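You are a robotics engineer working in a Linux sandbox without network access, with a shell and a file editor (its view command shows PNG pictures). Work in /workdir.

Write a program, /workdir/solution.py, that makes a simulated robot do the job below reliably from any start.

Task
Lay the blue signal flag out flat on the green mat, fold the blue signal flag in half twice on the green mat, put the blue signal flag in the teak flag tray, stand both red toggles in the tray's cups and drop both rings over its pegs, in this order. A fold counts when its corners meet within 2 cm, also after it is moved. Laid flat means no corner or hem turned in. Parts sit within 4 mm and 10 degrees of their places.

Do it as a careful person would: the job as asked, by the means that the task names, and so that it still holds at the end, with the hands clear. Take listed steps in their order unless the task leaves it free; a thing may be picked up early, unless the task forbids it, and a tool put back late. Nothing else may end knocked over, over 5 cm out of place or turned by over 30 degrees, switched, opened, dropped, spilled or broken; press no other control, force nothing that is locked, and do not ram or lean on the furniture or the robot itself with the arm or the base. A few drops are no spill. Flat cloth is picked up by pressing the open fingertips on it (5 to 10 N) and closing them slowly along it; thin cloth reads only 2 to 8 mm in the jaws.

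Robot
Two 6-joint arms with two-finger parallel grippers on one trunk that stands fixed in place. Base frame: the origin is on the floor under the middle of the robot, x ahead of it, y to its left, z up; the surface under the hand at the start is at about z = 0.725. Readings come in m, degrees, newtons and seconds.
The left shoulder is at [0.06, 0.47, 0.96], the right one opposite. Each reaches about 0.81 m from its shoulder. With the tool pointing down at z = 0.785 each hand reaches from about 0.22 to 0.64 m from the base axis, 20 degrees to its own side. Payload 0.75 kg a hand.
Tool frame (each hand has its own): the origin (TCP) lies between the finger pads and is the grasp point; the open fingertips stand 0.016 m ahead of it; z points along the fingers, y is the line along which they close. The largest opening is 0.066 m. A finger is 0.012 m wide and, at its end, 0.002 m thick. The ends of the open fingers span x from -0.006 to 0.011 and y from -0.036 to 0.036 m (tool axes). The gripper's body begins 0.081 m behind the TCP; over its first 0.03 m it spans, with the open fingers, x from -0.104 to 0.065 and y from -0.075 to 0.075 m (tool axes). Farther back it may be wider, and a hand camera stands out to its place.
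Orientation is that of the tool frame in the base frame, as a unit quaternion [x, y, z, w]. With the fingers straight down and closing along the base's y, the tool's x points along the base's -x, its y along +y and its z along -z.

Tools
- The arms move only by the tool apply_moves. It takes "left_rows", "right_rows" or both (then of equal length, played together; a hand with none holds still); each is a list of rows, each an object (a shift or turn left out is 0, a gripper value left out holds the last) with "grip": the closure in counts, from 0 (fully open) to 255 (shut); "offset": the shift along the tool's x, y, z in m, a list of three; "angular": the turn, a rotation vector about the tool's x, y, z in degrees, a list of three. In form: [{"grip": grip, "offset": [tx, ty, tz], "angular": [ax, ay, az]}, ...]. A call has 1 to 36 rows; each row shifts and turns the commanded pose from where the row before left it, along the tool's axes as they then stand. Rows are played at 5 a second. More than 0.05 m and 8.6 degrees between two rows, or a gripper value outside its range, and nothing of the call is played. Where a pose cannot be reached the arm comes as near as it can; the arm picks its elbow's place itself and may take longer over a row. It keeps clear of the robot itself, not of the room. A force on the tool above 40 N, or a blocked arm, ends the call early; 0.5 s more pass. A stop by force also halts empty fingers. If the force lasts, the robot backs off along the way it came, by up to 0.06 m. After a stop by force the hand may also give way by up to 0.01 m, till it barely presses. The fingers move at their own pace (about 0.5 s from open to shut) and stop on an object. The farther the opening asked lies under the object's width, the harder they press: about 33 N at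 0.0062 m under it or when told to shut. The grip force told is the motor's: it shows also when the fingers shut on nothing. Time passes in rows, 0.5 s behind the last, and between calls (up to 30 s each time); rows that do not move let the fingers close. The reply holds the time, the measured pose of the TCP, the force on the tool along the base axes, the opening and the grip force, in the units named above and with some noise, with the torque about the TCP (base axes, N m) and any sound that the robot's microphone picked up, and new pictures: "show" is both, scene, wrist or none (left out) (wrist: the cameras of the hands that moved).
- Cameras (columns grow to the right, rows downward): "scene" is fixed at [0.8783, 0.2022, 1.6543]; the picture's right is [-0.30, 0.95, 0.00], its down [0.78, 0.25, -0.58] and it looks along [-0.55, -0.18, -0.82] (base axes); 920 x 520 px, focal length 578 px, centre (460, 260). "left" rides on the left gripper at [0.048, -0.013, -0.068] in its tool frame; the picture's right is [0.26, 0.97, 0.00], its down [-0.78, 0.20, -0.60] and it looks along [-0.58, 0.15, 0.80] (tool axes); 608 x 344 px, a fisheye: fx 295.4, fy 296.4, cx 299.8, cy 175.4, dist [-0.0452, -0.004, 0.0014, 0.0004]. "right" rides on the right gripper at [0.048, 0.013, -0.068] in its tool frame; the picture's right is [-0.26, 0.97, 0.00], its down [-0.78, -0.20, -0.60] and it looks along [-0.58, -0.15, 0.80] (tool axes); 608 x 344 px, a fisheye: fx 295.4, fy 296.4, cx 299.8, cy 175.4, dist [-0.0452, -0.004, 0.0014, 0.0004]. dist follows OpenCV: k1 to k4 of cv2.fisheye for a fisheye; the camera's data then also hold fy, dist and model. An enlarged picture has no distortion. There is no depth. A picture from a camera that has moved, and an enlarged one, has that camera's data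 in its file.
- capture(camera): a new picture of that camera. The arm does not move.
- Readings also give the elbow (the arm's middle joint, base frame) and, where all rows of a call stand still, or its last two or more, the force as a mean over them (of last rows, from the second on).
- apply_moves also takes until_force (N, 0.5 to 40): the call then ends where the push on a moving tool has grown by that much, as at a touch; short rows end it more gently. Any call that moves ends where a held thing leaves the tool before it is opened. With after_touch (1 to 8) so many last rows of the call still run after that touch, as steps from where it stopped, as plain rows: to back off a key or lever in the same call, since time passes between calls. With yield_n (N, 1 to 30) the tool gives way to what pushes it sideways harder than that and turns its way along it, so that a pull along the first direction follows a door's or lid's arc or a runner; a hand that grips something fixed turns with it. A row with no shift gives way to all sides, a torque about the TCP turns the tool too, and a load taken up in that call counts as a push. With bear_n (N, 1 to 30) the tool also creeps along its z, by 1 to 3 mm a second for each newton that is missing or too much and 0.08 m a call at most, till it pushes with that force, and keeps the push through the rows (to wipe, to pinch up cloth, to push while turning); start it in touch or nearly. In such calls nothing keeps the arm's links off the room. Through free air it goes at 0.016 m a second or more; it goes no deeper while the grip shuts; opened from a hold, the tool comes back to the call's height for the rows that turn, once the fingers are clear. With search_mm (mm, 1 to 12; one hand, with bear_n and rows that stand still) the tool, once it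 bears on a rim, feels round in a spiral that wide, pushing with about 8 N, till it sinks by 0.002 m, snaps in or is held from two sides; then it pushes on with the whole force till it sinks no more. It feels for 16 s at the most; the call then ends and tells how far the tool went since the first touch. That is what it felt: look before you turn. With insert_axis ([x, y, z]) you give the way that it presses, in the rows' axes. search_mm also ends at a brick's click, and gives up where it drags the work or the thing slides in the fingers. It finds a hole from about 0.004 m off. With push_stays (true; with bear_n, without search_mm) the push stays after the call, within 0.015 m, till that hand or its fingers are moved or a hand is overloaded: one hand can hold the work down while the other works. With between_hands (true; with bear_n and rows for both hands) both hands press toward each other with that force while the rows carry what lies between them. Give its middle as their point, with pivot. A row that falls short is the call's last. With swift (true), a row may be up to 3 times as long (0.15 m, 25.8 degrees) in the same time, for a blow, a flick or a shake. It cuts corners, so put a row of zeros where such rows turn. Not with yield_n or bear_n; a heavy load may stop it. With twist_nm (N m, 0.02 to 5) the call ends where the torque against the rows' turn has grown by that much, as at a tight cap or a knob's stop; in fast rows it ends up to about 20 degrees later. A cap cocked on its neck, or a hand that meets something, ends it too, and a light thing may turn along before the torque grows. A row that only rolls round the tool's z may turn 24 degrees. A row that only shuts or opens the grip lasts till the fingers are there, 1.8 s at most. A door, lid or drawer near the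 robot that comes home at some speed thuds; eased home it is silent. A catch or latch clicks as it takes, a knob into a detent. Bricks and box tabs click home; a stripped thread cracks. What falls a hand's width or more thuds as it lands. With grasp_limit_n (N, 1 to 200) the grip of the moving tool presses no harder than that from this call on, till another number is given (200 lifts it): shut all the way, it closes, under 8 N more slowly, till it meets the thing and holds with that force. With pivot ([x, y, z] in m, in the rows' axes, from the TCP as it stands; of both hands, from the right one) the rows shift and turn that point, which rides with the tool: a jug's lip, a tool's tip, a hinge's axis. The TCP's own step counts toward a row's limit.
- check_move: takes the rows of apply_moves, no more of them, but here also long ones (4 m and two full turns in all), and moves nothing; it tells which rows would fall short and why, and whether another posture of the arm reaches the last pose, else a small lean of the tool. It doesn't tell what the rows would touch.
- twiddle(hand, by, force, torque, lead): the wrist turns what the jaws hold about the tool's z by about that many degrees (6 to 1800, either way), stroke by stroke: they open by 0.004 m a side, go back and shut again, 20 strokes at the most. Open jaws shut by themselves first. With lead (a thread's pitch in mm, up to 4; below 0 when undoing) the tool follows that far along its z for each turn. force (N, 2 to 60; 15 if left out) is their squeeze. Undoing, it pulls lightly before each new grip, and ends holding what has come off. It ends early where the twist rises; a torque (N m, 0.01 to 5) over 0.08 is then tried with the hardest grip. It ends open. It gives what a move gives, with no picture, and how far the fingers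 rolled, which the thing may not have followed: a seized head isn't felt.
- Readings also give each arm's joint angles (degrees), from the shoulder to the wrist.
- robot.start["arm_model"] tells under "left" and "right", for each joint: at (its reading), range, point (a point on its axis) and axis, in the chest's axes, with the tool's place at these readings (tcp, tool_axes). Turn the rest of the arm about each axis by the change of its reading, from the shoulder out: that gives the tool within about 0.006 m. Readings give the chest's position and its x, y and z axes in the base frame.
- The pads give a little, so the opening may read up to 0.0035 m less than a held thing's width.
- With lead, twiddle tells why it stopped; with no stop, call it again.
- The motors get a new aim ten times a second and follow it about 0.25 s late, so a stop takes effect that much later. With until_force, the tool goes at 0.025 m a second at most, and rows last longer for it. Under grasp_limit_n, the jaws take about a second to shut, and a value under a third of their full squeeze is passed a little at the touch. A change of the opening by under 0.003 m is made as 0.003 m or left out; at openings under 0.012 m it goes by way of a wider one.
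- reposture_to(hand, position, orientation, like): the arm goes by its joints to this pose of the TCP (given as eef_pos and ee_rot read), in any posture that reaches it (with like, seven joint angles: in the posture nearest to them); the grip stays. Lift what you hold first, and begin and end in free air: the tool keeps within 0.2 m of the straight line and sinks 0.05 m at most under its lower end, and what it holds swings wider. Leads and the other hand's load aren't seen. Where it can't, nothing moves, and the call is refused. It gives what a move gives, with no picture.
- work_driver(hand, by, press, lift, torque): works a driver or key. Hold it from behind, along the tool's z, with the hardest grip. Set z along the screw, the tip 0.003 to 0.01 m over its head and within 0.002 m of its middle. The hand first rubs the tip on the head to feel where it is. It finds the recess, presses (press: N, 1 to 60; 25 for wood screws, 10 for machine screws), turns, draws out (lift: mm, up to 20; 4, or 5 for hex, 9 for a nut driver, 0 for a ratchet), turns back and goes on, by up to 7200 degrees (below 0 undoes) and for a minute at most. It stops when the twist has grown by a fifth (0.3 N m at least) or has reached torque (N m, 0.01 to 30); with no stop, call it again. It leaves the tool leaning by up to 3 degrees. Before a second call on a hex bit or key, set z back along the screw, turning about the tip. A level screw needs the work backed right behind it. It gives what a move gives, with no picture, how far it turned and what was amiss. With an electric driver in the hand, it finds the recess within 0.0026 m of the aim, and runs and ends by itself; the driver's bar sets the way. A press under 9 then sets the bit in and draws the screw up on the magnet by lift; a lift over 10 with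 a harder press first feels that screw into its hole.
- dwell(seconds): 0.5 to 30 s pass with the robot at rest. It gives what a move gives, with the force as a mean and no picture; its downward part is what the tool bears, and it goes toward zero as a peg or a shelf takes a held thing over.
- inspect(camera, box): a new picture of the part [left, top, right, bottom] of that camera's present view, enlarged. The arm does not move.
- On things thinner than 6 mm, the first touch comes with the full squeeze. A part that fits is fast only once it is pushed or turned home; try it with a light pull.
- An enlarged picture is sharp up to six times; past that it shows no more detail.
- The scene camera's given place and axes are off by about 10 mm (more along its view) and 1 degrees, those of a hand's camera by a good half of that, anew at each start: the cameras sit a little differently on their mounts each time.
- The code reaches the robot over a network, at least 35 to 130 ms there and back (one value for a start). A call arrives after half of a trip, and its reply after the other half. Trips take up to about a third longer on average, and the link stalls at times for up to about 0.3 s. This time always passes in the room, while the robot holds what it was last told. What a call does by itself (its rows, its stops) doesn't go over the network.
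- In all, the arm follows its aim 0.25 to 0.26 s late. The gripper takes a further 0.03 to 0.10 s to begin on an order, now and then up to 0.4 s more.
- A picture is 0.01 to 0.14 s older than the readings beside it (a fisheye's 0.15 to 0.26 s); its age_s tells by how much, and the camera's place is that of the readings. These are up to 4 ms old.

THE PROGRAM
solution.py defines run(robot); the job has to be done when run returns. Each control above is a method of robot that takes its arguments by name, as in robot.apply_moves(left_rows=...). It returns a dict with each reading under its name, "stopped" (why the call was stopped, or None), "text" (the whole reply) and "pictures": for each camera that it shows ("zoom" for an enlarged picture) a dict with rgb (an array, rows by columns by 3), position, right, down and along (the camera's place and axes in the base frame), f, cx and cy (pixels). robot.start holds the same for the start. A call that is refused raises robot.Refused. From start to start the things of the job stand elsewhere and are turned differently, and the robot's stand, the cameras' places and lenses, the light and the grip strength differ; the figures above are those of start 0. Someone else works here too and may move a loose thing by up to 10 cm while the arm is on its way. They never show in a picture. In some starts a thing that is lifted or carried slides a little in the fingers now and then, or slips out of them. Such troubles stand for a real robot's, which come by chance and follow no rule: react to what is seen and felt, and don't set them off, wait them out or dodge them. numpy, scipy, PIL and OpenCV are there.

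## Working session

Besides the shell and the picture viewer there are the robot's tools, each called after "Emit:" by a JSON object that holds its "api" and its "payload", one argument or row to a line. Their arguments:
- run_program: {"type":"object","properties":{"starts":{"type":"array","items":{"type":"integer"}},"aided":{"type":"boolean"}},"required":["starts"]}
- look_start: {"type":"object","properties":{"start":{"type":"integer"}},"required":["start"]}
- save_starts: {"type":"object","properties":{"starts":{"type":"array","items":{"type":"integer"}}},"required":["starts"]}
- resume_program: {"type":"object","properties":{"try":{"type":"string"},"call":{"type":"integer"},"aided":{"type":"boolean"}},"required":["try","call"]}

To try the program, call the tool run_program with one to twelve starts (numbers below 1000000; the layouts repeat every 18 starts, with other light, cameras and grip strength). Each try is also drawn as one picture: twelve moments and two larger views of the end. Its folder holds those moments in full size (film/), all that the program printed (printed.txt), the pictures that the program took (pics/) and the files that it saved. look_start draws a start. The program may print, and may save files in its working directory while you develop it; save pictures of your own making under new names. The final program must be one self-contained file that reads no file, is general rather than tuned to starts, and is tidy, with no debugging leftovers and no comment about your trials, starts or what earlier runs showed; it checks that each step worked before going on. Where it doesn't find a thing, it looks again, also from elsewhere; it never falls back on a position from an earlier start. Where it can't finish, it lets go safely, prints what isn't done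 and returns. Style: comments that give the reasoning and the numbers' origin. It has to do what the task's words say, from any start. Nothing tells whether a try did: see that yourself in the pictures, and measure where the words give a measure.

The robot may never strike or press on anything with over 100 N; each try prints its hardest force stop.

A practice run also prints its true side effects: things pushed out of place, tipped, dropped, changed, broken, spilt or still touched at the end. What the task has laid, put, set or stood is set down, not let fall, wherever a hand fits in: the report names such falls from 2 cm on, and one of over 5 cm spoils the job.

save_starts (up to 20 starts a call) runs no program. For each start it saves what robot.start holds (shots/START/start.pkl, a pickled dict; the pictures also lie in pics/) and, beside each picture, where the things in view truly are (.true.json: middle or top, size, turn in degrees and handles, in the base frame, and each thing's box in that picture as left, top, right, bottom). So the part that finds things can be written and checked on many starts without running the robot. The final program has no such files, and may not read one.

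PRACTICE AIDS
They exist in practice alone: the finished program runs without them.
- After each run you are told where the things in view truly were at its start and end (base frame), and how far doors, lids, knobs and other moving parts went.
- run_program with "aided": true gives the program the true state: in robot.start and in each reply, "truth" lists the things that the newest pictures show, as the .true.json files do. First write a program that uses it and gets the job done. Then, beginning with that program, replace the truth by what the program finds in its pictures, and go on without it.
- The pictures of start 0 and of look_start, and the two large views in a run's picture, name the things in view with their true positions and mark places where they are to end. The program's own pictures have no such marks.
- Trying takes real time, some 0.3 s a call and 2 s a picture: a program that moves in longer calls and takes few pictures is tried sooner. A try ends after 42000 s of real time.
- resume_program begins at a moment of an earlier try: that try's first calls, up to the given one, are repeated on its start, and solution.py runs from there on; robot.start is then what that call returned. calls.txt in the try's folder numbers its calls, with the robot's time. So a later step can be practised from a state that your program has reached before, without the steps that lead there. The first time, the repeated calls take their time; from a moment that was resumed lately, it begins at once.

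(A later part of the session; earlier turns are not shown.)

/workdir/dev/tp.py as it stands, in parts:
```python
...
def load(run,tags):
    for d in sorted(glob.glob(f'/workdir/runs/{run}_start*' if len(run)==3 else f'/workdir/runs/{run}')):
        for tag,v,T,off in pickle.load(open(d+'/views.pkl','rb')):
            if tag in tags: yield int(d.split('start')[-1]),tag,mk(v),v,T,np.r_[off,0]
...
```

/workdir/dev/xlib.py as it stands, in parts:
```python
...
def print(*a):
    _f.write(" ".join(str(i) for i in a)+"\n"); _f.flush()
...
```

```bash
cd /workdir; cat src/70_parts.py; cat dev/devtools.py dev/e_flag.py dev/e_fold.py dev/full.py
```

```text
# ---------------------------------------------------------------- stowing toggles and rings

# Only the left hand reaches the loose parts and only the right one the tray, so
# each part is passed on by this place on the mat.
HANDOVER = np.array([0.31, 0.0, TABLE])
# A lying toggle is taken along the first bearing with the fingers leaning back, and stood
# up along the second with them leaning forward: the hand stays 28 mm off the table both times.
LYING_YAW, LYING_LEAN, RAISING_YAW = -45, -35, 120


def nimble(arm, T):
    return arm.stretch(T) < REACH and platform_gap(T) > 0.012 and arm.posture(T) is not None


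def standing(held, yaw, bottom):
    """The tool pose that stands a held part, given in tool axes, upright on this point."""
    R = attitude(yaw)
    R = turn(unit(np.cross(R @ held.axis, -UP)) * np.radians(held.tilt)) @ R
    return frame(R, bottom + UP * held.HALF - R @ held.centre)


class PartMover:
    """Finds the toggles and rings and brings them to their cups and pegs."""

    def __init__(self, rig, keeper):
        self.rig, self.keeper = rig, keeper
        self.filled, self.misses, self.last = [], 0, None

    def arm_for(self, point):
        """The arm that works at this place; the other one gets out of its way."""
        arm = self.rig.right if point[1] < 0.04 else self.rig.left
        retire(self.rig, [self.rig.other(arm)])
        return arm

    def guesses(self, kind):
        """Places where such a part may be: where it just was, then by the scene camera, then by the hands'."""
        rig, half = self.rig, np.array([0.19, 0.22])
        if self.last is not None:
            yield kind(self.last)
        retire(rig, rig.arms)
        # The mat comes first, so that the hand-over place is free for the next part.
        for middle in ([0.4, 0.0], [0.4, 0.38], [0.4, -0.38]):
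            view = rig.overhead(middle, half)
            dbg('keep', rig, 'zone', view)
            yield from kind.candidates(view, middle, half)
        for y, x in itertools.product((0.32, 0.54, 0.08, -0.16, -0.4), (0.32, 0.52)):
            arm = self.arm_for([x, y])
            view = rig.peer({arm: lookout(arm, at([x, y], TABLE), 0.26, arm.outward([x, y]))}, jaws={arm: JAW})[arm]
            dbg('keep', rig, 'sweep', view)
            yield from kind.candidates(view, [x, y], 0.15)

    def is_loose(self, part):
        return all(np.linalg.norm((part.centre - self.keeper.tray.world(socket))[:2]) > 0.022
                   for socket in self.filled)

    def examine(self, guess):
        """The part near this guess from close by, with the picture that shows it; or None."""
        rig, arm = self.rig, self.arm_for(guess.centre)
        poses = (lookout(arm, guess.centre, 0.19, arm.outward(guess.centre) + turned, lean)
                 for lean in (0, -20) for turned in (0, -40, 40))
        pose = next((T for T in poses if nimble(arm, T)), None)
        if pose is None:
            return None
        view = rig.peer({arm: pose}, jaws={arm: JAW})[arm]
        dbg('keep', rig, 'look', view)
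        for rough in list(filter(self.is_loose, guess.candidates(view, guess.centre, 0.05)))[:2]:
            zoom = rig.close_up(arm, view, box_corners(rough.centre - 0.03, rough.centre + 0.03))
            part = rough.fitted(zoom)
            dbg('part', rig, 'lookz', part, zoom)
            if part:
                return part, zoom
        return None

    def search(self, kind):
        for _ in range(2):
            for guess in filter(self.is_loose, self.guesses(kind)):
                found = self.examine(guess)
                if found:
                    return found
        raise Trouble(f"a {kind.NAME} is not to be found")

    def grasps(self, arm, part, view):
        """Tool poses that take the part across its level diameter, the best first."""
        ways = []
        if part.tilt < 12:
            # The fingertips need free ground, which shows no edges.
            plan = Plan(view, part.centre, 0.03, part.centre[2] + part.GRIP, 0.0005)
            clutter = np.linalg.norm(slopes(plan.rgb, 1.5), axis=(2, 3))
            for turned in range(-120, 121, 20):
                R = attitude(arm.outward(part.centre) + turned)
                x, y = np.moveaxis(np.abs((plan.points - part.centre) @ R[:, :2]), -1, 0)
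                cost = clutter[(x < 0.008) & (np.abs(y - part.WIDTH / 2 - 0.007) < 0.005)].mean()
                # The hand leans only where it has to: away from the platform, or toward a far part.
                ways += [(cost + 1e-4 * abs(turned) + 2e-3 * abs(lean), R @ turn([0, -np.radians(lean), 0]), part.GRIP)
                         for lean in (0, -7, 7, -14, 14, -21, 21)]
        else:
            for yaw, sign in ((bearing(part.axis), -1), (bearing(-part.axis), 1)):
                turned = abs(wrapped(yaw - arm.outward(part.centre))) / 180
                ways.append((2 + turned, attitude(yaw), 0.0))
                if part.tilt < 45:
                    ways.append((turned, attitude(yaw, sign * min(part.tilt, 33)), part.GRIP))
                elif np.linalg.norm(part.centre - HANDOVER) < 0.05 and abs(wrapped(yaw - LYING_YAW)) < 25:
                    ways.append((0, attitude(yaw, LYING_LEAN), -sign * part.GRIP))
        # The middle of the pads lies 2.5 mm toward the camera from the tool's axis.
        poses = [tips_at(part.centre + shift * part.axis + R @ [-0.0025, 0, part.BITE], R)
                 for _, R, shift in sorted(ways, key=lambda way: way[0])]
        return list(itertools.islice((T for T in poses if nimble(arm, T)), 8))

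    def grips(self, arm, part):
        """Whether the jaws read this part's width, less the 1.5 mm that the pads give."""
        return abs(arm.width + 0.0015 - part.WIDTH) < 0.003

    def pick(self, arm, part, view):
        """Take the part; returns it in tool axes, or None with the hand open and clear."""
        rig, grasps = self.rig, self.grasps(arm, part, view)
        if not grasps:
            raise Trouble(f"a {part.NAME} lies out of reach")
        # After a miss the hand comes another way, and opens less so that it fits into a gap.
        grasp, opening = grasps[2 * (self.misses // 2) % len(grasps)], part.WIDTH + (0.015, 0.008)[self.misses % 2]
        view = rig.peer({arm: shifted(grasp, -0.04 * grasp[:3, 2])}, 0.06, jaws={arm: opening})[arm]
        zoom = rig.close_up(arm, view, part.surround(0.008))
        fresh = part.fitted(zoom, known=True)
        dbg('part', rig, 'hoverz', fresh, zoom)
        if fresh is None:
            return None
        grasp = shifted(grasp, fresh.centre - part.centre)
        rig.home_in({arm: grasp}, (0.02, 0.009, 0.0))
        dbg('goal', rig, 'grasp', arm, grasp)
        if tips_of(arm.pose)[2] < tips_of(grasp)[2] + 0.003:
            rig.hold([arm], 3, jaws={arm: 0})
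            dbg('arm', rig, 'shut', arm)
            if self.grips(arm, part):
                self.misses = 0
                return fresh.moved(inverse(arm.pose))
        self.misses += 1
        self.let_go(arm, opening)
        return None

    def let_go(self, arm, opening):
        self.rig.hold([arm], 2, jaws={arm: opening})
        self.rig.move({arm: [shifted(arm.pose, UP * h) for h in (0.012, 0.045)]}, 0.08)

    def carry(self, arm, held, pose, clearance):
        """Bring the held part to a pose with its bottom so high, and measure it in the jaws there.

        Returns it and the camera's picture; a part that has slipped out is None.
        """
        rig = self.rig
        below = tips_of(arm.pose)[2] - held.moved(arm.pose).points()[:, 2].min()
        view = rig.peer({arm: pose}, clearance + max(below, 0.0 if held.tilt < 30 else 0.02))[arm]
        fresh = None
        if self.grips(arm, held):
            part = held.moved(arm.pose)
            zoom = rig.close_up(arm, view, part.surround(0.008))
            fresh = part.fitted(zoom, known=True) or part
            dbg('part', rig, 'heldz', fresh, zoom)
        dbg('arm', rig, 'carried', arm)
        return fresh and fresh.moved(inverse(arm.pose)), view

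    def set_down(self, arm, held):
        """Stand the held part on the hand-over place, or lay it there if it is held crosswise."""
        def goal():
            if held.tilt < 25:
                return standing(held, arm.outward(HANDOVER), HANDOVER)
            if arm is self.rig.right and held.RED and held.tilt < 65 and abs(bearing(held.axis)) < 20:
                return standing(held, RAISING_YAW, HANDOVER)
            R = attitude(LYING_YAW)
            return frame(R, HANDOVER - at(R @ held.centre, (held.points() @ R[2]).min()))
        opening, self.last = held.WIDTH + 0.012, HANDOVER + UP * held.HALF
        held, _ = self.carry(arm, held, shifted(goal(), UP * 0.025), 0.032)
        if held and not self.rig.reply["stopped"]:
            self.rig.home_in({arm: goal()}, (0.014, 0.006, 0.0005))
            dbg('goal', self.rig, 'down', arm, goal())
        self.let_go(arm, opening)

    def enter(self, held, mouth):
        """Lower the held part from the pose at its socket's mouth to its seat; tells whether it went in."""
        rig, arm = self.rig, self.rig.right
        for _ in range(3):
            rig.move({arm: shifted(mouth, UP * 0.018)}, 0.1)
            rig.home_in({arm: mouth}, (0.011, 0.006, 0.0015))
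            dbg('goal', rig, 'mouth', arm, mouth)
            if np.linalg.norm((arm.pose - mouth)[:2, 3]) < held.PLAY:
                break
        for depth in (0.0035, 0.007):
            rig.move({arm: shifted(mouth, -UP * depth)}, 0.04, free=False)
            dbg('goal', rig, 'in', arm, mouth)
            if arm.force[2] > 8:
                rig.move({arm: shifted(mouth, UP * 0.012)}, 0.06)
                return False
        bottom = held.moved(arm.pose).centre[2] - held.HALF
        rig.move({arm: shifted(arm.pose, UP * (TABLE + held.SEAT - bottom))}, 0.04)
        dbg('goal', rig, 'seat', arm, mouth)
        return True

    def insert(self, held, socket):
        """Put the part that the right hand holds into its cup or over its peg, or else set it down."""
        rig, arm, tray = self.rig, self.rig.right, self.keeper.tray
        expected, ahead, opening = tray.world(socket), heading(tray.yaw), held.WIDTH + 0.009
        # What is measured is least sure along the camera's view, so further attempts aim to either side.
        for shift in (0.0, -0.0013, 0.0013):
            # The part waits 22 mm beyond the socket, where it does not hide it.
            hover = standing(held, tray.yaw, at(expected + 0.022 * ahead, TABLE + held.CARRY))
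            held, view = self.carry(arm, held, hover, held.CARRY)
            if held is None:
                break
            zoom = rig.close_up(arm, view, box_corners(expected - 0.022, expected + 0.022))
            top = held.SOCKET(expected).fitted(zoom)
            dbg('keep', rig, 'socketz', zoom)
            dbg('log', 'socket off', top and mm(top.centre - expected), 'held', mm(held.centre), round(held.tilt))
            if top is None or held.tilt > 15:
                return self.set_down(arm, held)
            if self.enter(held, standing(held, tray.yaw, top.centre + shift * ahead)):
                break
        else:
            return self.set_down(arm, held)
        self.let_go(arm, opening)

    def bring(self, kind, socket):
        """Take one loose part, by way of the hand-over place, to this socket."""
        for _ in range(10):
            part, view = self.search(kind)
            arm, self.last = self.arm_for(part.centre), part.centre
            held = self.pick(arm, part, view)
            if held and arm is self.rig.right and held.tilt < 15:
                self.last = None
                return self.insert(held, socket)
            if held:
                self.set_down(arm, held)

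    def vacant(self, kind, sockets):
        """Those of the sockets that hold no such part within 4 mm and 10 degrees, by a fresh look."""
        rig, arm = self.rig, self.arm_for(HANDOVER)
        tray, vacant, self.filled = self.keeper.find(), [], []
        view = rig.peer({arm: lookout(arm, tray.world(sockets).mean(0), 0.19, tray.yaw)})[arm]
        for socket in sockets:
            seat = kind(at(tray.world(socket), TABLE + Tray.SEATS + kind.HALF))
            zoom = rig.close_up(arm, view, seat.surround(0.012))
            part = seat.fitted(zoom, known=True)
            dbg('part', rig, 'seatz', part, zoom)
            # A part that is not in its place stands at least 21 mm beside it or 13 mm too high.
            if part and part.tilt < 10 and np.all(np.abs(part.centre - seat.centre) < [0.012, 0.012, 0.008]):
                self.filled.append(socket)
            else:
                vacant.append(socket)
        return vacant

    def stow(self, kind, sockets):
        for _ in range(8):
            vacant = self.vacant(kind, sockets)
            if not vacant:
                return
            self.keeper.make_room(HANDOVER[0], HANDOVER[1] - 0.06)
            self.bring(kind, vacant[0])
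        raise Trouble(f"a {kind.NAME} does not go into its place")
import pickle, os, time, traceback
np.set_printoptions(suppress=True,linewidth=200,precision=4)
_f=open("log.txt","w")
def log(*a):
    _f.write(" ".join(str(i) for i in a)+"\n"); _f.flush()
def thing(r,name): return [t for t in r.get('truth',[]) if t['name']==name]
def logflag(rig,tag=''):
    f=thing(rig.reply,'blue signal flag')
    if f: f=f[0]; log('   flag',tag,f['own_corners'],'open',f['lies_open'],'top',f['top_z'])
    return f
def logarm(rig,tag,goals=None):
    for a in goals or rig.arms:
        log(f"{tag:9s}{a.name[0]} t{rig.reply['t']:.1f} tip",tips_of(a.pose).round(4),'err',((tips_of(a.pose)-tips_of(goals[a]))*1000).round(1) if goals else '','F',a.force,'w',a.width,rig.reply[a.name+'_grasp_force'],rig.reply['stopped'] or '')
def save_cal(rig,mat,name='cal.pkl'):
    pickle.dump(dict(bal=[c.balance for c in [rig.scene]+rig.arms],mat=mat.place,scene=rig.scene.mount,arms={a.name:(a.offsets,a.mount,a.command,a.grip) for a in rig.arms}),open(name,'wb'))
def load_cal(rig,name,cmd=False):
    d=pickle.load(open(name,'rb')); rig.scene.mount=d['scene']
    for c,b in zip([rig.scene]+rig.arms,d['bal']): c.balance=b
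    for a in rig.arms:
        a.offsets,a.mount=d['arms'][a.name][:2]
        if cmd: a.command,a.grip=d['arms'][a.name][2:]
    return Mat(*d['mat'])

_n=[0]
def snap(rig,tag,c=(0.42,0.02),half=0.26,z=TABLE):
    P=rig.scene_view.pixels(np.array([[c[0]+a*half*0.8,c[1]+b*half,z] for a in(-1,1) for b in(-1,1)]))
    v=rig.look(rig.scene,np.r_[np.maximum(P.min(0),0),np.minimum(P.max(0),[919,519])])
    keep(v,tag); return v
def keep(v,tag):
    _n[0]+=1; cv2.imwrite(f's{_n[0]:02d}_{tag}.jpg',np.clip(v.rgb[...,::-1],0,255).astype(np.uint8))
START=int(os.getcwd().split('start')[-1].split('_')[0])
VIEWS=[]; DEV=dict(off=np.zeros(2))
def pack(v): return dict(rgb=np.clip(v.rgb,0,255).astype(np.uint8),focal=v.focal,centre=v.centre,dist=v.dist,pose=v.pose,who=v.owner.name,tool=getattr(v.owner,'pose',None),width=getattr(v.owner,'width',None))
def mm(x): return (np.asarray(x)*1000).round().astype(int).tolist()
def truth(rig,name='blue signal flag'):
    if rig.reply.get('truth'): DEV['truth']=rig.reply['truth']
    return [t for t in DEV.get('truth',[]) if t['name']==name]
def true_corners(rig):
    f=truth(rig); return np.array(f[0]['own_corners'])+np.r_[DEV['off'],0] if f else None
def dbg(kind,*a):
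    if kind=='log': return log('  ',*a)
    if kind=='reach':
        e=np.linalg.norm(tips_of(a[0].chain(a[2])[0])-tips_of(a[1]))
        if e>0.002: log('   UNREACHED',a[0].name,mm(e),mm(tips_of(a[1])),np.degrees(a[2]).round())
        return
    rig=a[0]; t=f"t{rig.reply['t']:.0f}"
    if kind=='state':
        C=true_corners(rig); s=''
        if C is not None:
            f=truth(rig)[0]; D=np.linalg.norm(C[:,None]-C,axis=2)*1000
            s=f"C {mm(C-UP*TABLE)} d03 {D[0,3]:.0f} d12 {D[1,2]:.0f} MAX {D.max():.0f} open {f['lies_open']} top {f['top_z']}".replace(', ',',')
        log(f"S {a[1]:8s}",t,*[f"{x.name[0]}{mm(tips_of(x.pose)-UP*TABLE)}w{x.width*1000:.1f}".replace(', ',',') for x in a[2]],s,(rig.reply['stopped'] or '')[:50])
    elif kind=='stroke': log('     stroke',*[f"{x.name[0]} {np.degrees(np.arcsin(x.pose[2,1])-a[2][x]):.2f} z{(tips_of(x.pose)[2]-TABLE)*1000:.1f} F{x.force[2]:.0f} w{x.width*1000:.1f} |" for x in a[1]],(rig.reply['stopped'] or '')[:50])
    elif kind=='keep':
        truth(rig)
        for v in a[2:]: keep(v,a[1]+v.owner.name[0]); VIEWS.append((a[1],pack(v),DEV.get('truth'),DEV['off']))
    elif kind=='zoom': dbg('keep',rig,a[1],rig.look(a[2],(120,0,480,220)))
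    elif kind=='wrist': dbg('keep',rig,a[1],rig.look(a[2]))
    elif kind=='corners':
        C=true_corners(rig)
        log('   V',a[1],*[None if c is None else mm((c.point-(0 if C is None else C[i]))[:2]) for i,c in enumerate(a[2])])
    elif kind=='upper':
        C=true_corners(rig); arm,c,g=a[1:]; i=0 if c.inward[1]<0 else 1
        log('   V upper',arm.name[0],None if g is None else mm(g),'' if C is None else f"true {mm([(C[3-i]-c.point)@c.along,(C[3-i]-c.point)@c.inward])} corner err {mm((c.point-C[i])[:2])}")
    elif kind=='tray':
        T=truth(rig,'teak flag tray'); log('   V tray',t,mm(a[1].place[:2]),round(a[1].yaw,1),'' if not T else f"err {mm(a[1].place[:2]-T[0]['centre'][:2]-DEV['off'])} {a[1].yaw-T[0]['yaw']-90:.1f}")
    elif kind=='arm': x=a[2]; log(f"   A {a[1]:8s}",t,x.name[0],((tips_of(x.pose)-UP*TABLE)*1000).round(1),f"w{x.width*1000:.1f}",'F',x.force,(rig.reply['stopped'] or '')[:60],*a[3:])
    elif kind=='goal': x=a[2]; log(f"   G {a[1]:8s}",t,x.name[0],'off',((tips_of(x.pose)-tips_of(a[3]))*1000).round(1),'rot',round(np.degrees(np.linalg.norm(rotvec(x.pose[:3,:3].T@a[3][:3,:3]))),1),'F',x.force,(rig.reply['stopped'] or '')[:60])
    elif kind=='part':
        dbg('keep',rig,a[1],a[3]); p=a[2]; T=truth(rig,'flag toggle')+truth(rig,'halyard ring'); s=''
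        if p and T:
            q=min(T,key=lambda q:np.linalg.norm(q['centre']-p.centre)); s=f"err {((p.centre-q['centre']-np.r_[DEV['off'],0])*1000).round(1)} {q['name'][-6:]} tilt {q['tilt']}"
        log('   P',a[1],t,*([p.NAME,mm(p.centre-TABLE*UP),f'tilt {p.tilt:.0f}'] if p else ['NONE']),s)
    elif kind in globals(): globals()[kind](*a)
def begin(robot):
    """fresh start or resumed try"""
    path=f'/workdir/dev/cal/{START}.pkl'
    if robot.start['t']>1:
        s0=pickle.load(open('/workdir/shots/0/start.pkl','rb'))
        for k in ('arm_model','chest axes','chest position'): robot.start.setdefault(k,s0[k])
        if 'scene' not in robot.start.setdefault('pictures',{}): robot.start['pictures']['scene']=robot.capture(camera='scene')['pictures']['scene']
    rig=Rig(robot)
    if os.path.exists(path) and (robot.start['t']>1 or DEV.get('cached',True)):
        mat=load_cal(rig,path)
        for x in rig.arms: x.grip=255*(1-x.width/JAW)
    else:
        mat=calibrate(rig); save_cal(rig,mat)
    import json
    T=json.load(open(f'/workdir/shots/{START%18}/pics/000_scene.true.json'))['things']
    DEV['off']=mat.place[:2]-[t for t in T if t['name']=='green mat'][0]['top'][:2]
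    return rig,mat
def guarded(f):
    def run(robot):
        try: f(robot)
        except Trouble as e: log('TROUBLE',e); print('TROUBLE',e)
        except Exception: log(traceback.format_exc()); print('CRASH')
        finally: pickle.dump(VIEWS,open('views.pkl','wb'))
    return run
def fresh(rig):
    if not rig.reply.get('truth'):
        r=rig.robot.capture(camera='scene')
        if r.get('truth'): DEV['truth']=r['truth']
    return true_corners(rig)
def aim(rig,goals): log('   aim',*[f"{a.name[0]}{((tips_of(a.pose)-tips_of(T))*1000).round(1)}" for a,T in goals.items()])
def pinched(rig):
    C=fresh(rig)
    if C is not None: log('PINCH',*[f"{a.name[0]} w{a.width*1000:.1f} d {mm([tips_of(a.pose)[0]-C[i,0], C[3-i,0]-tips_of(a.pose)[0]])}" for i,a in enumerate(rig.arms)])
def aim2(rig,arm,T):
    C=true_corners(rig); log('   aim2',arm.name[0],((tips_of(arm.pose)-tips_of(T))*1000).round(1),round(wrapped(bearing(arm.pose[:3,1])-bearing(T[:3,1])),1),*([] if C is None else ['vs truth y',mm(tips_of(arm.pose)[1]-C[:,1].mean()),'yaw',round(wrapped(bearing(arm.pose[:3,1])-bearing(C[0]+C[3]-C[1]-C[2])),1)]))
def pairs(rig, tag):
    C=fresh(rig)
    if C is None: return
    f = truth(rig)[0]
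    log(f"P {tag:7s} t{rig.reply['t']:.0f} L short/in/z", mm([C[0,0]-C[3,0], C[0,1]-C[3,1]]), mm(C[[0,3],2]-TABLE), 'R', mm([C[1,0]-C[2,0], C[2,1]-C[1,1]]), mm(C[[1,2],2]-TABLE), 'at', mm(C[0,:2]), mm(C[1,:2]), f['lies_open'], f['top_z'])
def shape(rig, tag):
    C=fresh(rig)
    if C is None: return
    f = truth(rig)[0]; D = np.linalg.norm(C[:, None] - C, axis=2) * 1000; H=np.linalg.norm((C[:, None] - C)[...,:2], axis=2) * 1000; m = C.mean(0) * [1, 1, 0] + TABLE * UP
    log(f"Q {tag:7s} t{rig.reply['t']:.0f} MAX {D.max():.0f} H {H.max():.0f} at {mm(m[:2])} {mm(C - m)} top {f['top_z']}".replace(', ', ','), *[f"w{a.width*1000:.1f}" for a in rig.arms], (rig.reply['stopped'] or '')[:60])
ORDER=[216,217,218,219,220,221,222,223,224,228,230,232]
def grip(rig,arms): log('   grip',*[f"{a.name[0]} w{a.width*1000:.1f} {rig.reply[a.name+'_grasp_force']}" for a in arms])
def tips(rig,near,W,B):
    C=true_corners(rig); T=np.array(W+B)
    if not len(T): return log('   tips NONE near',mm(near[:2]))
    m=T.mean(0) if C is None else C.mean(0)
    log('   tips W',mm([(p-m)[:2] for p in W]),'B',mm([(p-m)[:2] for p in B]),'spread',mm(np.linalg.norm(T[:,None]-T,axis=2).max()),'near off',mm((near-m)[:2]),'' if C is None else f"true {mm((C-m)[:,:2])}")
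def clamp(rig,arm,off,zero):
    C=true_corners(rig); p=tips_of(arm.pose)
    log(f"K {arm.name[0]} t{rig.reply['t']:.0f} w {arm.width*1000:.1f} off {off*1000:.1f} zero {zero*1000:.1f} at {mm(p-TABLE*UP)}",'' if C is None else f"true {(C[:,1].mean()-p[1])*1000:.1f} C {mm(C-at(p,TABLE))} top {truth(rig)[0]['top_z']}".replace(', ',','))
def calibrated(rig,mat):
    import json
    T=json.load(open(f'/workdir/shots/{START%18}/pics/000_scene.true.json'))['things']
    DEV['off']=mat.place[:2]-[t for t in T if t['name']=='green mat'][0]['top'][:2]
    save_cal(rig,mat); log('CAL',rig.reply['t'],'mat',mm(mat.place[:2]),'off',mm(DEV['off']))
def squeezing(rig,arm,opening,out,R,spot):
    C=true_corners(rig); sq=unit(-arm.side*-R[:,0]*[1,1,0]); ac=np.cross(UP,sq)
    log('   squeeze',arm.name[0],mm(opening),'out',round(bearing(out)),'sq',round(bearing(sq)),'lean',round(lean_of(R)),'' if C is None else mm(np.c_[(C-spot)@sq,(C-spot)@ac]))
@guarded
def run(robot):
    rig,mat=begin(robot)
    keeper=TrayKeeper(rig)
    middle=fold_flag(rig,mat,keeper)
    stow_flag(rig,keeper,middle)
    shape(rig,'STOWED')
@guarded
def run(robot):
    rig,mat=begin(robot)
    keeper=TrayKeeper(rig)
    middle=fold_flag(rig,mat,keeper)
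    rig.hold(rig.arms,3,show='scene'); shape(rig,'END')
run=guarded(run)
```

```bash
cd /workdir; sed -n 1,45p src/46_tray_sight.py; cat dev/dry9.py; cat /tmp/ed.py; grep -h "Q STOWED\|V tray" runs/062*/*/log.txt 2>/dev/null | head -5; ls runs | tail -5; ls runs/$(ls runs | tail -1) | head -20
```

```text
# ---------------------------------------------------------------- seeing rigid things

class Outline:
    """The rim of a mask in a picture, as points where its rays meet the table."""

    def __init__(self, view, mask, is_ground, depth=0.0):
        """Only those rims count behind which the mask goes on for the given depth."""
        p, n = edges(smooth(255 * mask, 1.2), 25)
        size = np.array(mask.shape[::-1])
        keep = np.all((p > 5) & (p < size - 6), axis=1) & is_ground(sample(smooth(view.rgb), p - 4 * n))
        points = view.on_level(p, TABLE)
        if depth:
            along = unit(view.on_level(p + n[:, ::-1] * [-1, 1], TABLE) - points)
            keep &= sample(mask * 1.0, view.pixels(points + depth * np.cross(UP, along))) > 0.5
        self.points = points[keep][::2, :2]
        self.eye = view.eye

    def misses(self, body):
        """How far each point lies outside the shadow that a convex body casts from the camera."""
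        shadow = self.eye + (body - self.eye) * ((TABLE - self.eye[2]) / (body[:, 2:] - self.eye[2]))
        hull = shadow[cv2.convexHull(shadow[:, :2].astype(np.float32), returnPoints=False)[:, 0], :2]
        normals = unit((np.roll(hull, -1, 0) - hull)[:, ::-1] * [1, -1])
        return (self.points @ normals.T - np.sum(hull * normals, 1)).max(1)


def fit_body(outlines, body, guess, scales):
    """The numbers for which body(numbers) fits the outlines, and the share of points that agree."""
    def misses(x):
        return np.concatenate([o.misses(body(x)) for o in outlines])
    x = np.array(guess, float)
    if len(misses(x)) < 15:
        return x, 0.0
    for scale in scales:
        x = least_squares(misses, x, loss="cauchy", f_scale=scale, x_scale="jac", max_nfev=25).x
    return x, np.mean(np.abs(misses(x)) < 2 * scales[-1])


def box_corners(low, high):
    return np.array(list(itertools.product(*zip(low, high))), float)


class Tray:
    """The tray's place: middle x, y and turn. Its axes are ahead (away from its ledge) and left.

    All its measures were taken from close pictures.
import sys,os; st=int(sys.argv[1]); d=f'/tmp/fake_start{st}'; os.makedirs(d,exist_ok=True); os.chdir(d); sys.path[:0]=['/workdir','/workdir/dev']
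import solution as S, numpy as np, pickle
from fake import Fake
f=Fake(st%18); f.S=S; f.arms={h:S.Arm(h,f.start) for h in('left','right')}
for a in f.arms.values(): a.felt=0
f.start['stopped']=f.r['stopped']=None
S.STIFFNESS=S.STIFFNESS*1e4; S.STICTION=S.STICTION*1e-3; S.bear=lambda *a:None
mx,my=[t for t in f.start['truth'] if t['name']=='green mat'][0]['top'][:2]
S.calibrate=lambda rig:S.Mat(mx,my,0); S.calibrated=lambda *a:None
class B:
    def bulge(s,p,o,a=0): return 0.003
seq=iter([[0,.13,0,.18],[.03,.01,.02,.01],[0.005,.01,.06,.01],[0,.01,0,.04],[0,.04,0,.01],None])
class Sv:
    def __init__(s,rig,mat,exp):
        S.view_sides(rig,exp); sh=next(seq); s.flat=sh is None; s.short=np.array(sh or [0,0,0,0.]); s.borders={a:B() for a in rig.arms}
        P=np.array([c.point for c in S.flat_corners(S.choose_place(rig,mat))])
        if s.short[1]>0.1: P=np.array([[-.133,.122,0],[-.142,-.132,0],[.158,-.124,0],[.162,.071,0]])+[mx,my,.725]
        else: P[3,0]-=s.short[0]; P[2,0]-=s.short[2]; P[3,1]-=s.short[3]; P[0,1]-=s.short[1]
        s.corners=S.corners_from(P); s.width=0.25 if s.short[1]>0.1 else 0.37
S.Survey=Sv
class K:
    def __init__(s,r): s.tray=S.Tray([0.4,my-0.42,0.2])
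    def find(s): return s.tray
    def make_room(s,*a): pass
    def put_back(s): pass
S.TrayKeeper=K; S.PartMover.stow=lambda *a:None
S.Corner.seen=lambda s,*a,**k:s
class Bu:
    def __init__(s,v,m):
        s.points=np.array([[m[0]+a,m[1]+b,0.737] for a in np.arange(-.07,.07,.005) for b in np.arange(-.07,.075,.005)])
        s.middle=S.at(m,.725); s.corner=s.middle+[0.07,0.075,0]; s.out=S.heading(45)
S.Bundle=Bu
n=[0]
def lc(v,near,out):
    n[0]+=1; d=[.02,.012,.004,.012,.004,.004,.004,.004][n[0]-1]; t=np.cross(S.UP,S.heading(62)); return [near+t*d],[near-t*d]
S.loose_corners=lc
S.Arm.width=property(lambda s:0.0022,lambda s,v:None); offs=iter([0,.008,0.003,0.0]+[0]*20); S.middle_line=lambda *a:next(offs); S.clamp=lambda *a:None
S.squeezing=S.shape=S.pinched=S.pairs=lambda *a:None
gaps=[]
play=S.Rig.play
def pl(s,c,*a,**k):
    for i in range(len(next(iter(c.values())))):
        P={x:(x.chain(c[x][i])[0] if x in c else x.pose) for x in s.arms}
        g=(min(S.platform_gap(T) for T in P.values()),S.hand_gap(*P.values()),min(S.apply(T,S.BODY_POINTS)[:,2].min() for T in P.values())-.725)
        if g[0]<0.008 or g[1]<0.015 or g[2]<0.015: S.log('   CLOSE',S.mm(g),[S.mm(S.tips_of(T)) for T in P.values()],sys._getframe(3).f_code.co_name,sys._getframe(2).f_code.co_name)
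    return play(s,c,*a,**k)
S.Rig.play=pl
S.run(f); print(st,mx,my,f.r['t']); print(''.join(l for l in open('log.txt') if not l.startswith(('Q ','P ','S ','PINCH','     stroke','   V','   aim','   tips','   grip','   folded','   bundle'))))
def sub(path, old, new, count=1):
    s=open(path).read()
    assert s.count(old)>=1, (path, old[:60])
    open(path,'w').write(s.replace(old,new,count))
def cut(path, start, end, new=''):
    s=open(path).read(); i=s.index(start); j=s.index(end,i) if end else len(s)
    open(path,'w').write(s[:i]+new+s[j:])
062_start271
062_start272
062_start273
062_start274
062_start275
calls.txt
film
film.png
pics
printed.txt
solution.py
```

```bash
cd /workdir; sed -n 45,99p src/46_tray_sight.py; python3 - <<'E'
import json
for s in range(18):
    T=json.load(open(f'shots/{s}/pics/000_scene.true.json'))['things']
    d={t['name']:t for t in T}
    print(s,d['green mat']['top'][:2],d['teak flag tray']['centre'][:2],round(d['teak flag tray']['yaw']+90,1))
E
```

```text
    All its measures were taken from close pictures.
    """
    BODY = np.vstack([box_corners([-0.0925, -0.125, 0], [0.1425, 0.125, 0.032]),
                      box_corners([-0.1425, -0.123, 0], [-0.0925, 0.123, 0.006])])
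    FLOOR = 0.006                  # the top of its floor and of its ledge
    SEATS = 0.010                  # the height at which toggles and rings rest
    INSIDE = np.array([0.025, 0.0, FLOOR])
    HALF_INSIDE = np.array([0.1115, 0.119])
    CUPS = np.array([[-0.1155, 0.033, 0.023], [-0.1155, 0.093, 0.023]])
    PEGS = np.array([[-0.1155, -0.093, 0.033], [-0.1155, -0.033, 0.033]])

    def __init__(self, place):
        self.place = np.array(place, float)
        self.pose = frame(turn(UP * self.place[2]), at(self.place, TABLE))
        self.yaw = np.degrees(self.place[2])

    def world(self, points):
        return apply(self.pose, points)

    def holds(self, points, margin=0.0):
        """Whether the points lie within its walls."""
        own = apply(inverse(self.pose), points) - self.INSIDE
        return np.all(np.abs(own[..., :2]) < self.HALF_INSIDE + margin, axis=-1)

    def seen(self, views):
        """The tray as these pictures show it near this place, or None."""
        def is_ground(rgb):
            return ~is_wood(rgb) & (is_green(rgb) | (rgb.min(-1) > 70))
        outlines = []
        for view in views:
            wood = opened(closed(is_wood(smooth(view.rgb)), 2), 2)
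            # The table has a wooden rim too, but that is narrower than 35 mm.
            outline = Outline(view, wood, is_ground, 0.035)
            outline.points = outline.points[np.abs(outline.misses(self.world(self.BODY))) < 0.11]
            outlines.append(outline)
        place, share = fit_body(outlines, lambda x: Tray(x).world(self.BODY), self.place,
                                (0.03, 0.008, 0.002))
        # Its outline is nearly square, so a fit may slip round by a quarter turn.
        return Tray(place) if share > 0.45 and abs(place[2] - self.place[2]) < np.radians(40) else None


def wooden_things(view):
    """The plan points of each wooden thing on the table, the largest first."""
    plan = Plan(view, (0.47, 0.0), np.array([0.28, 0.6]), TABLE + 0.01, 0.003)
    wood = opened(closed(is_wood(smooth(plan.rgb)), 2), 6)
    return [plan.points[part] for part in blobs(wood, 600)]


def rough_tray(view):
    things = wooden_things(view)
    # The tray covers 0.07 m2, four times as much as the board.
    if not things or len(things[0]) * 0.003 ** 2 < 0.027:
        return None
    middle, _, angle = cv2.minAreaRect(things[0][:, :2].astype(np.float32))
    return Tray([*middle, np.radians(wrapped(angle, 90))]).seen([view])
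0 [0.415, 0.005] [0.385, -0.369] 24.0
1 [0.465, -0.045] [0.487, -0.371] -6.0
2 [0.415, 0.055] [0.446, -0.271] -16.0
3 [0.415, -0.045] [0.369, -0.431] -11.0
4 [0.415, -0.045] [0.397, -0.343] 2.0
5 [0.415, -0.045] [0.385, -0.314] 5.0
6 [0.415, -0.045] [0.414, -0.348] -17.0
7 [0.415, 0.055] [0.445, -0.216] 20.0
8 [0.415, -0.045] [0.434, -0.343] -10.0
9 [0.415, 0.055] [0.416, -0.314] 27.0
10 [0.415, -0.045] [0.364, -0.427] 2.0
11 [0.415, 0.055] [0.417, -0.313] 8.0
12 [0.415, 0.105] [0.407, -0.277] -3.0
13 [0.415, -0.045] [0.394, -0.389] -4.0
14 [0.465, -0.095] [0.469, -0.418] 18.0
15 [0.415, -0.045] [0.37, -0.39] -14.0
16 [0.415, 0.105] [0.365, -0.245] 6.0
17 [0.415, -0.045] [0.403, -0.372] -24.0
```

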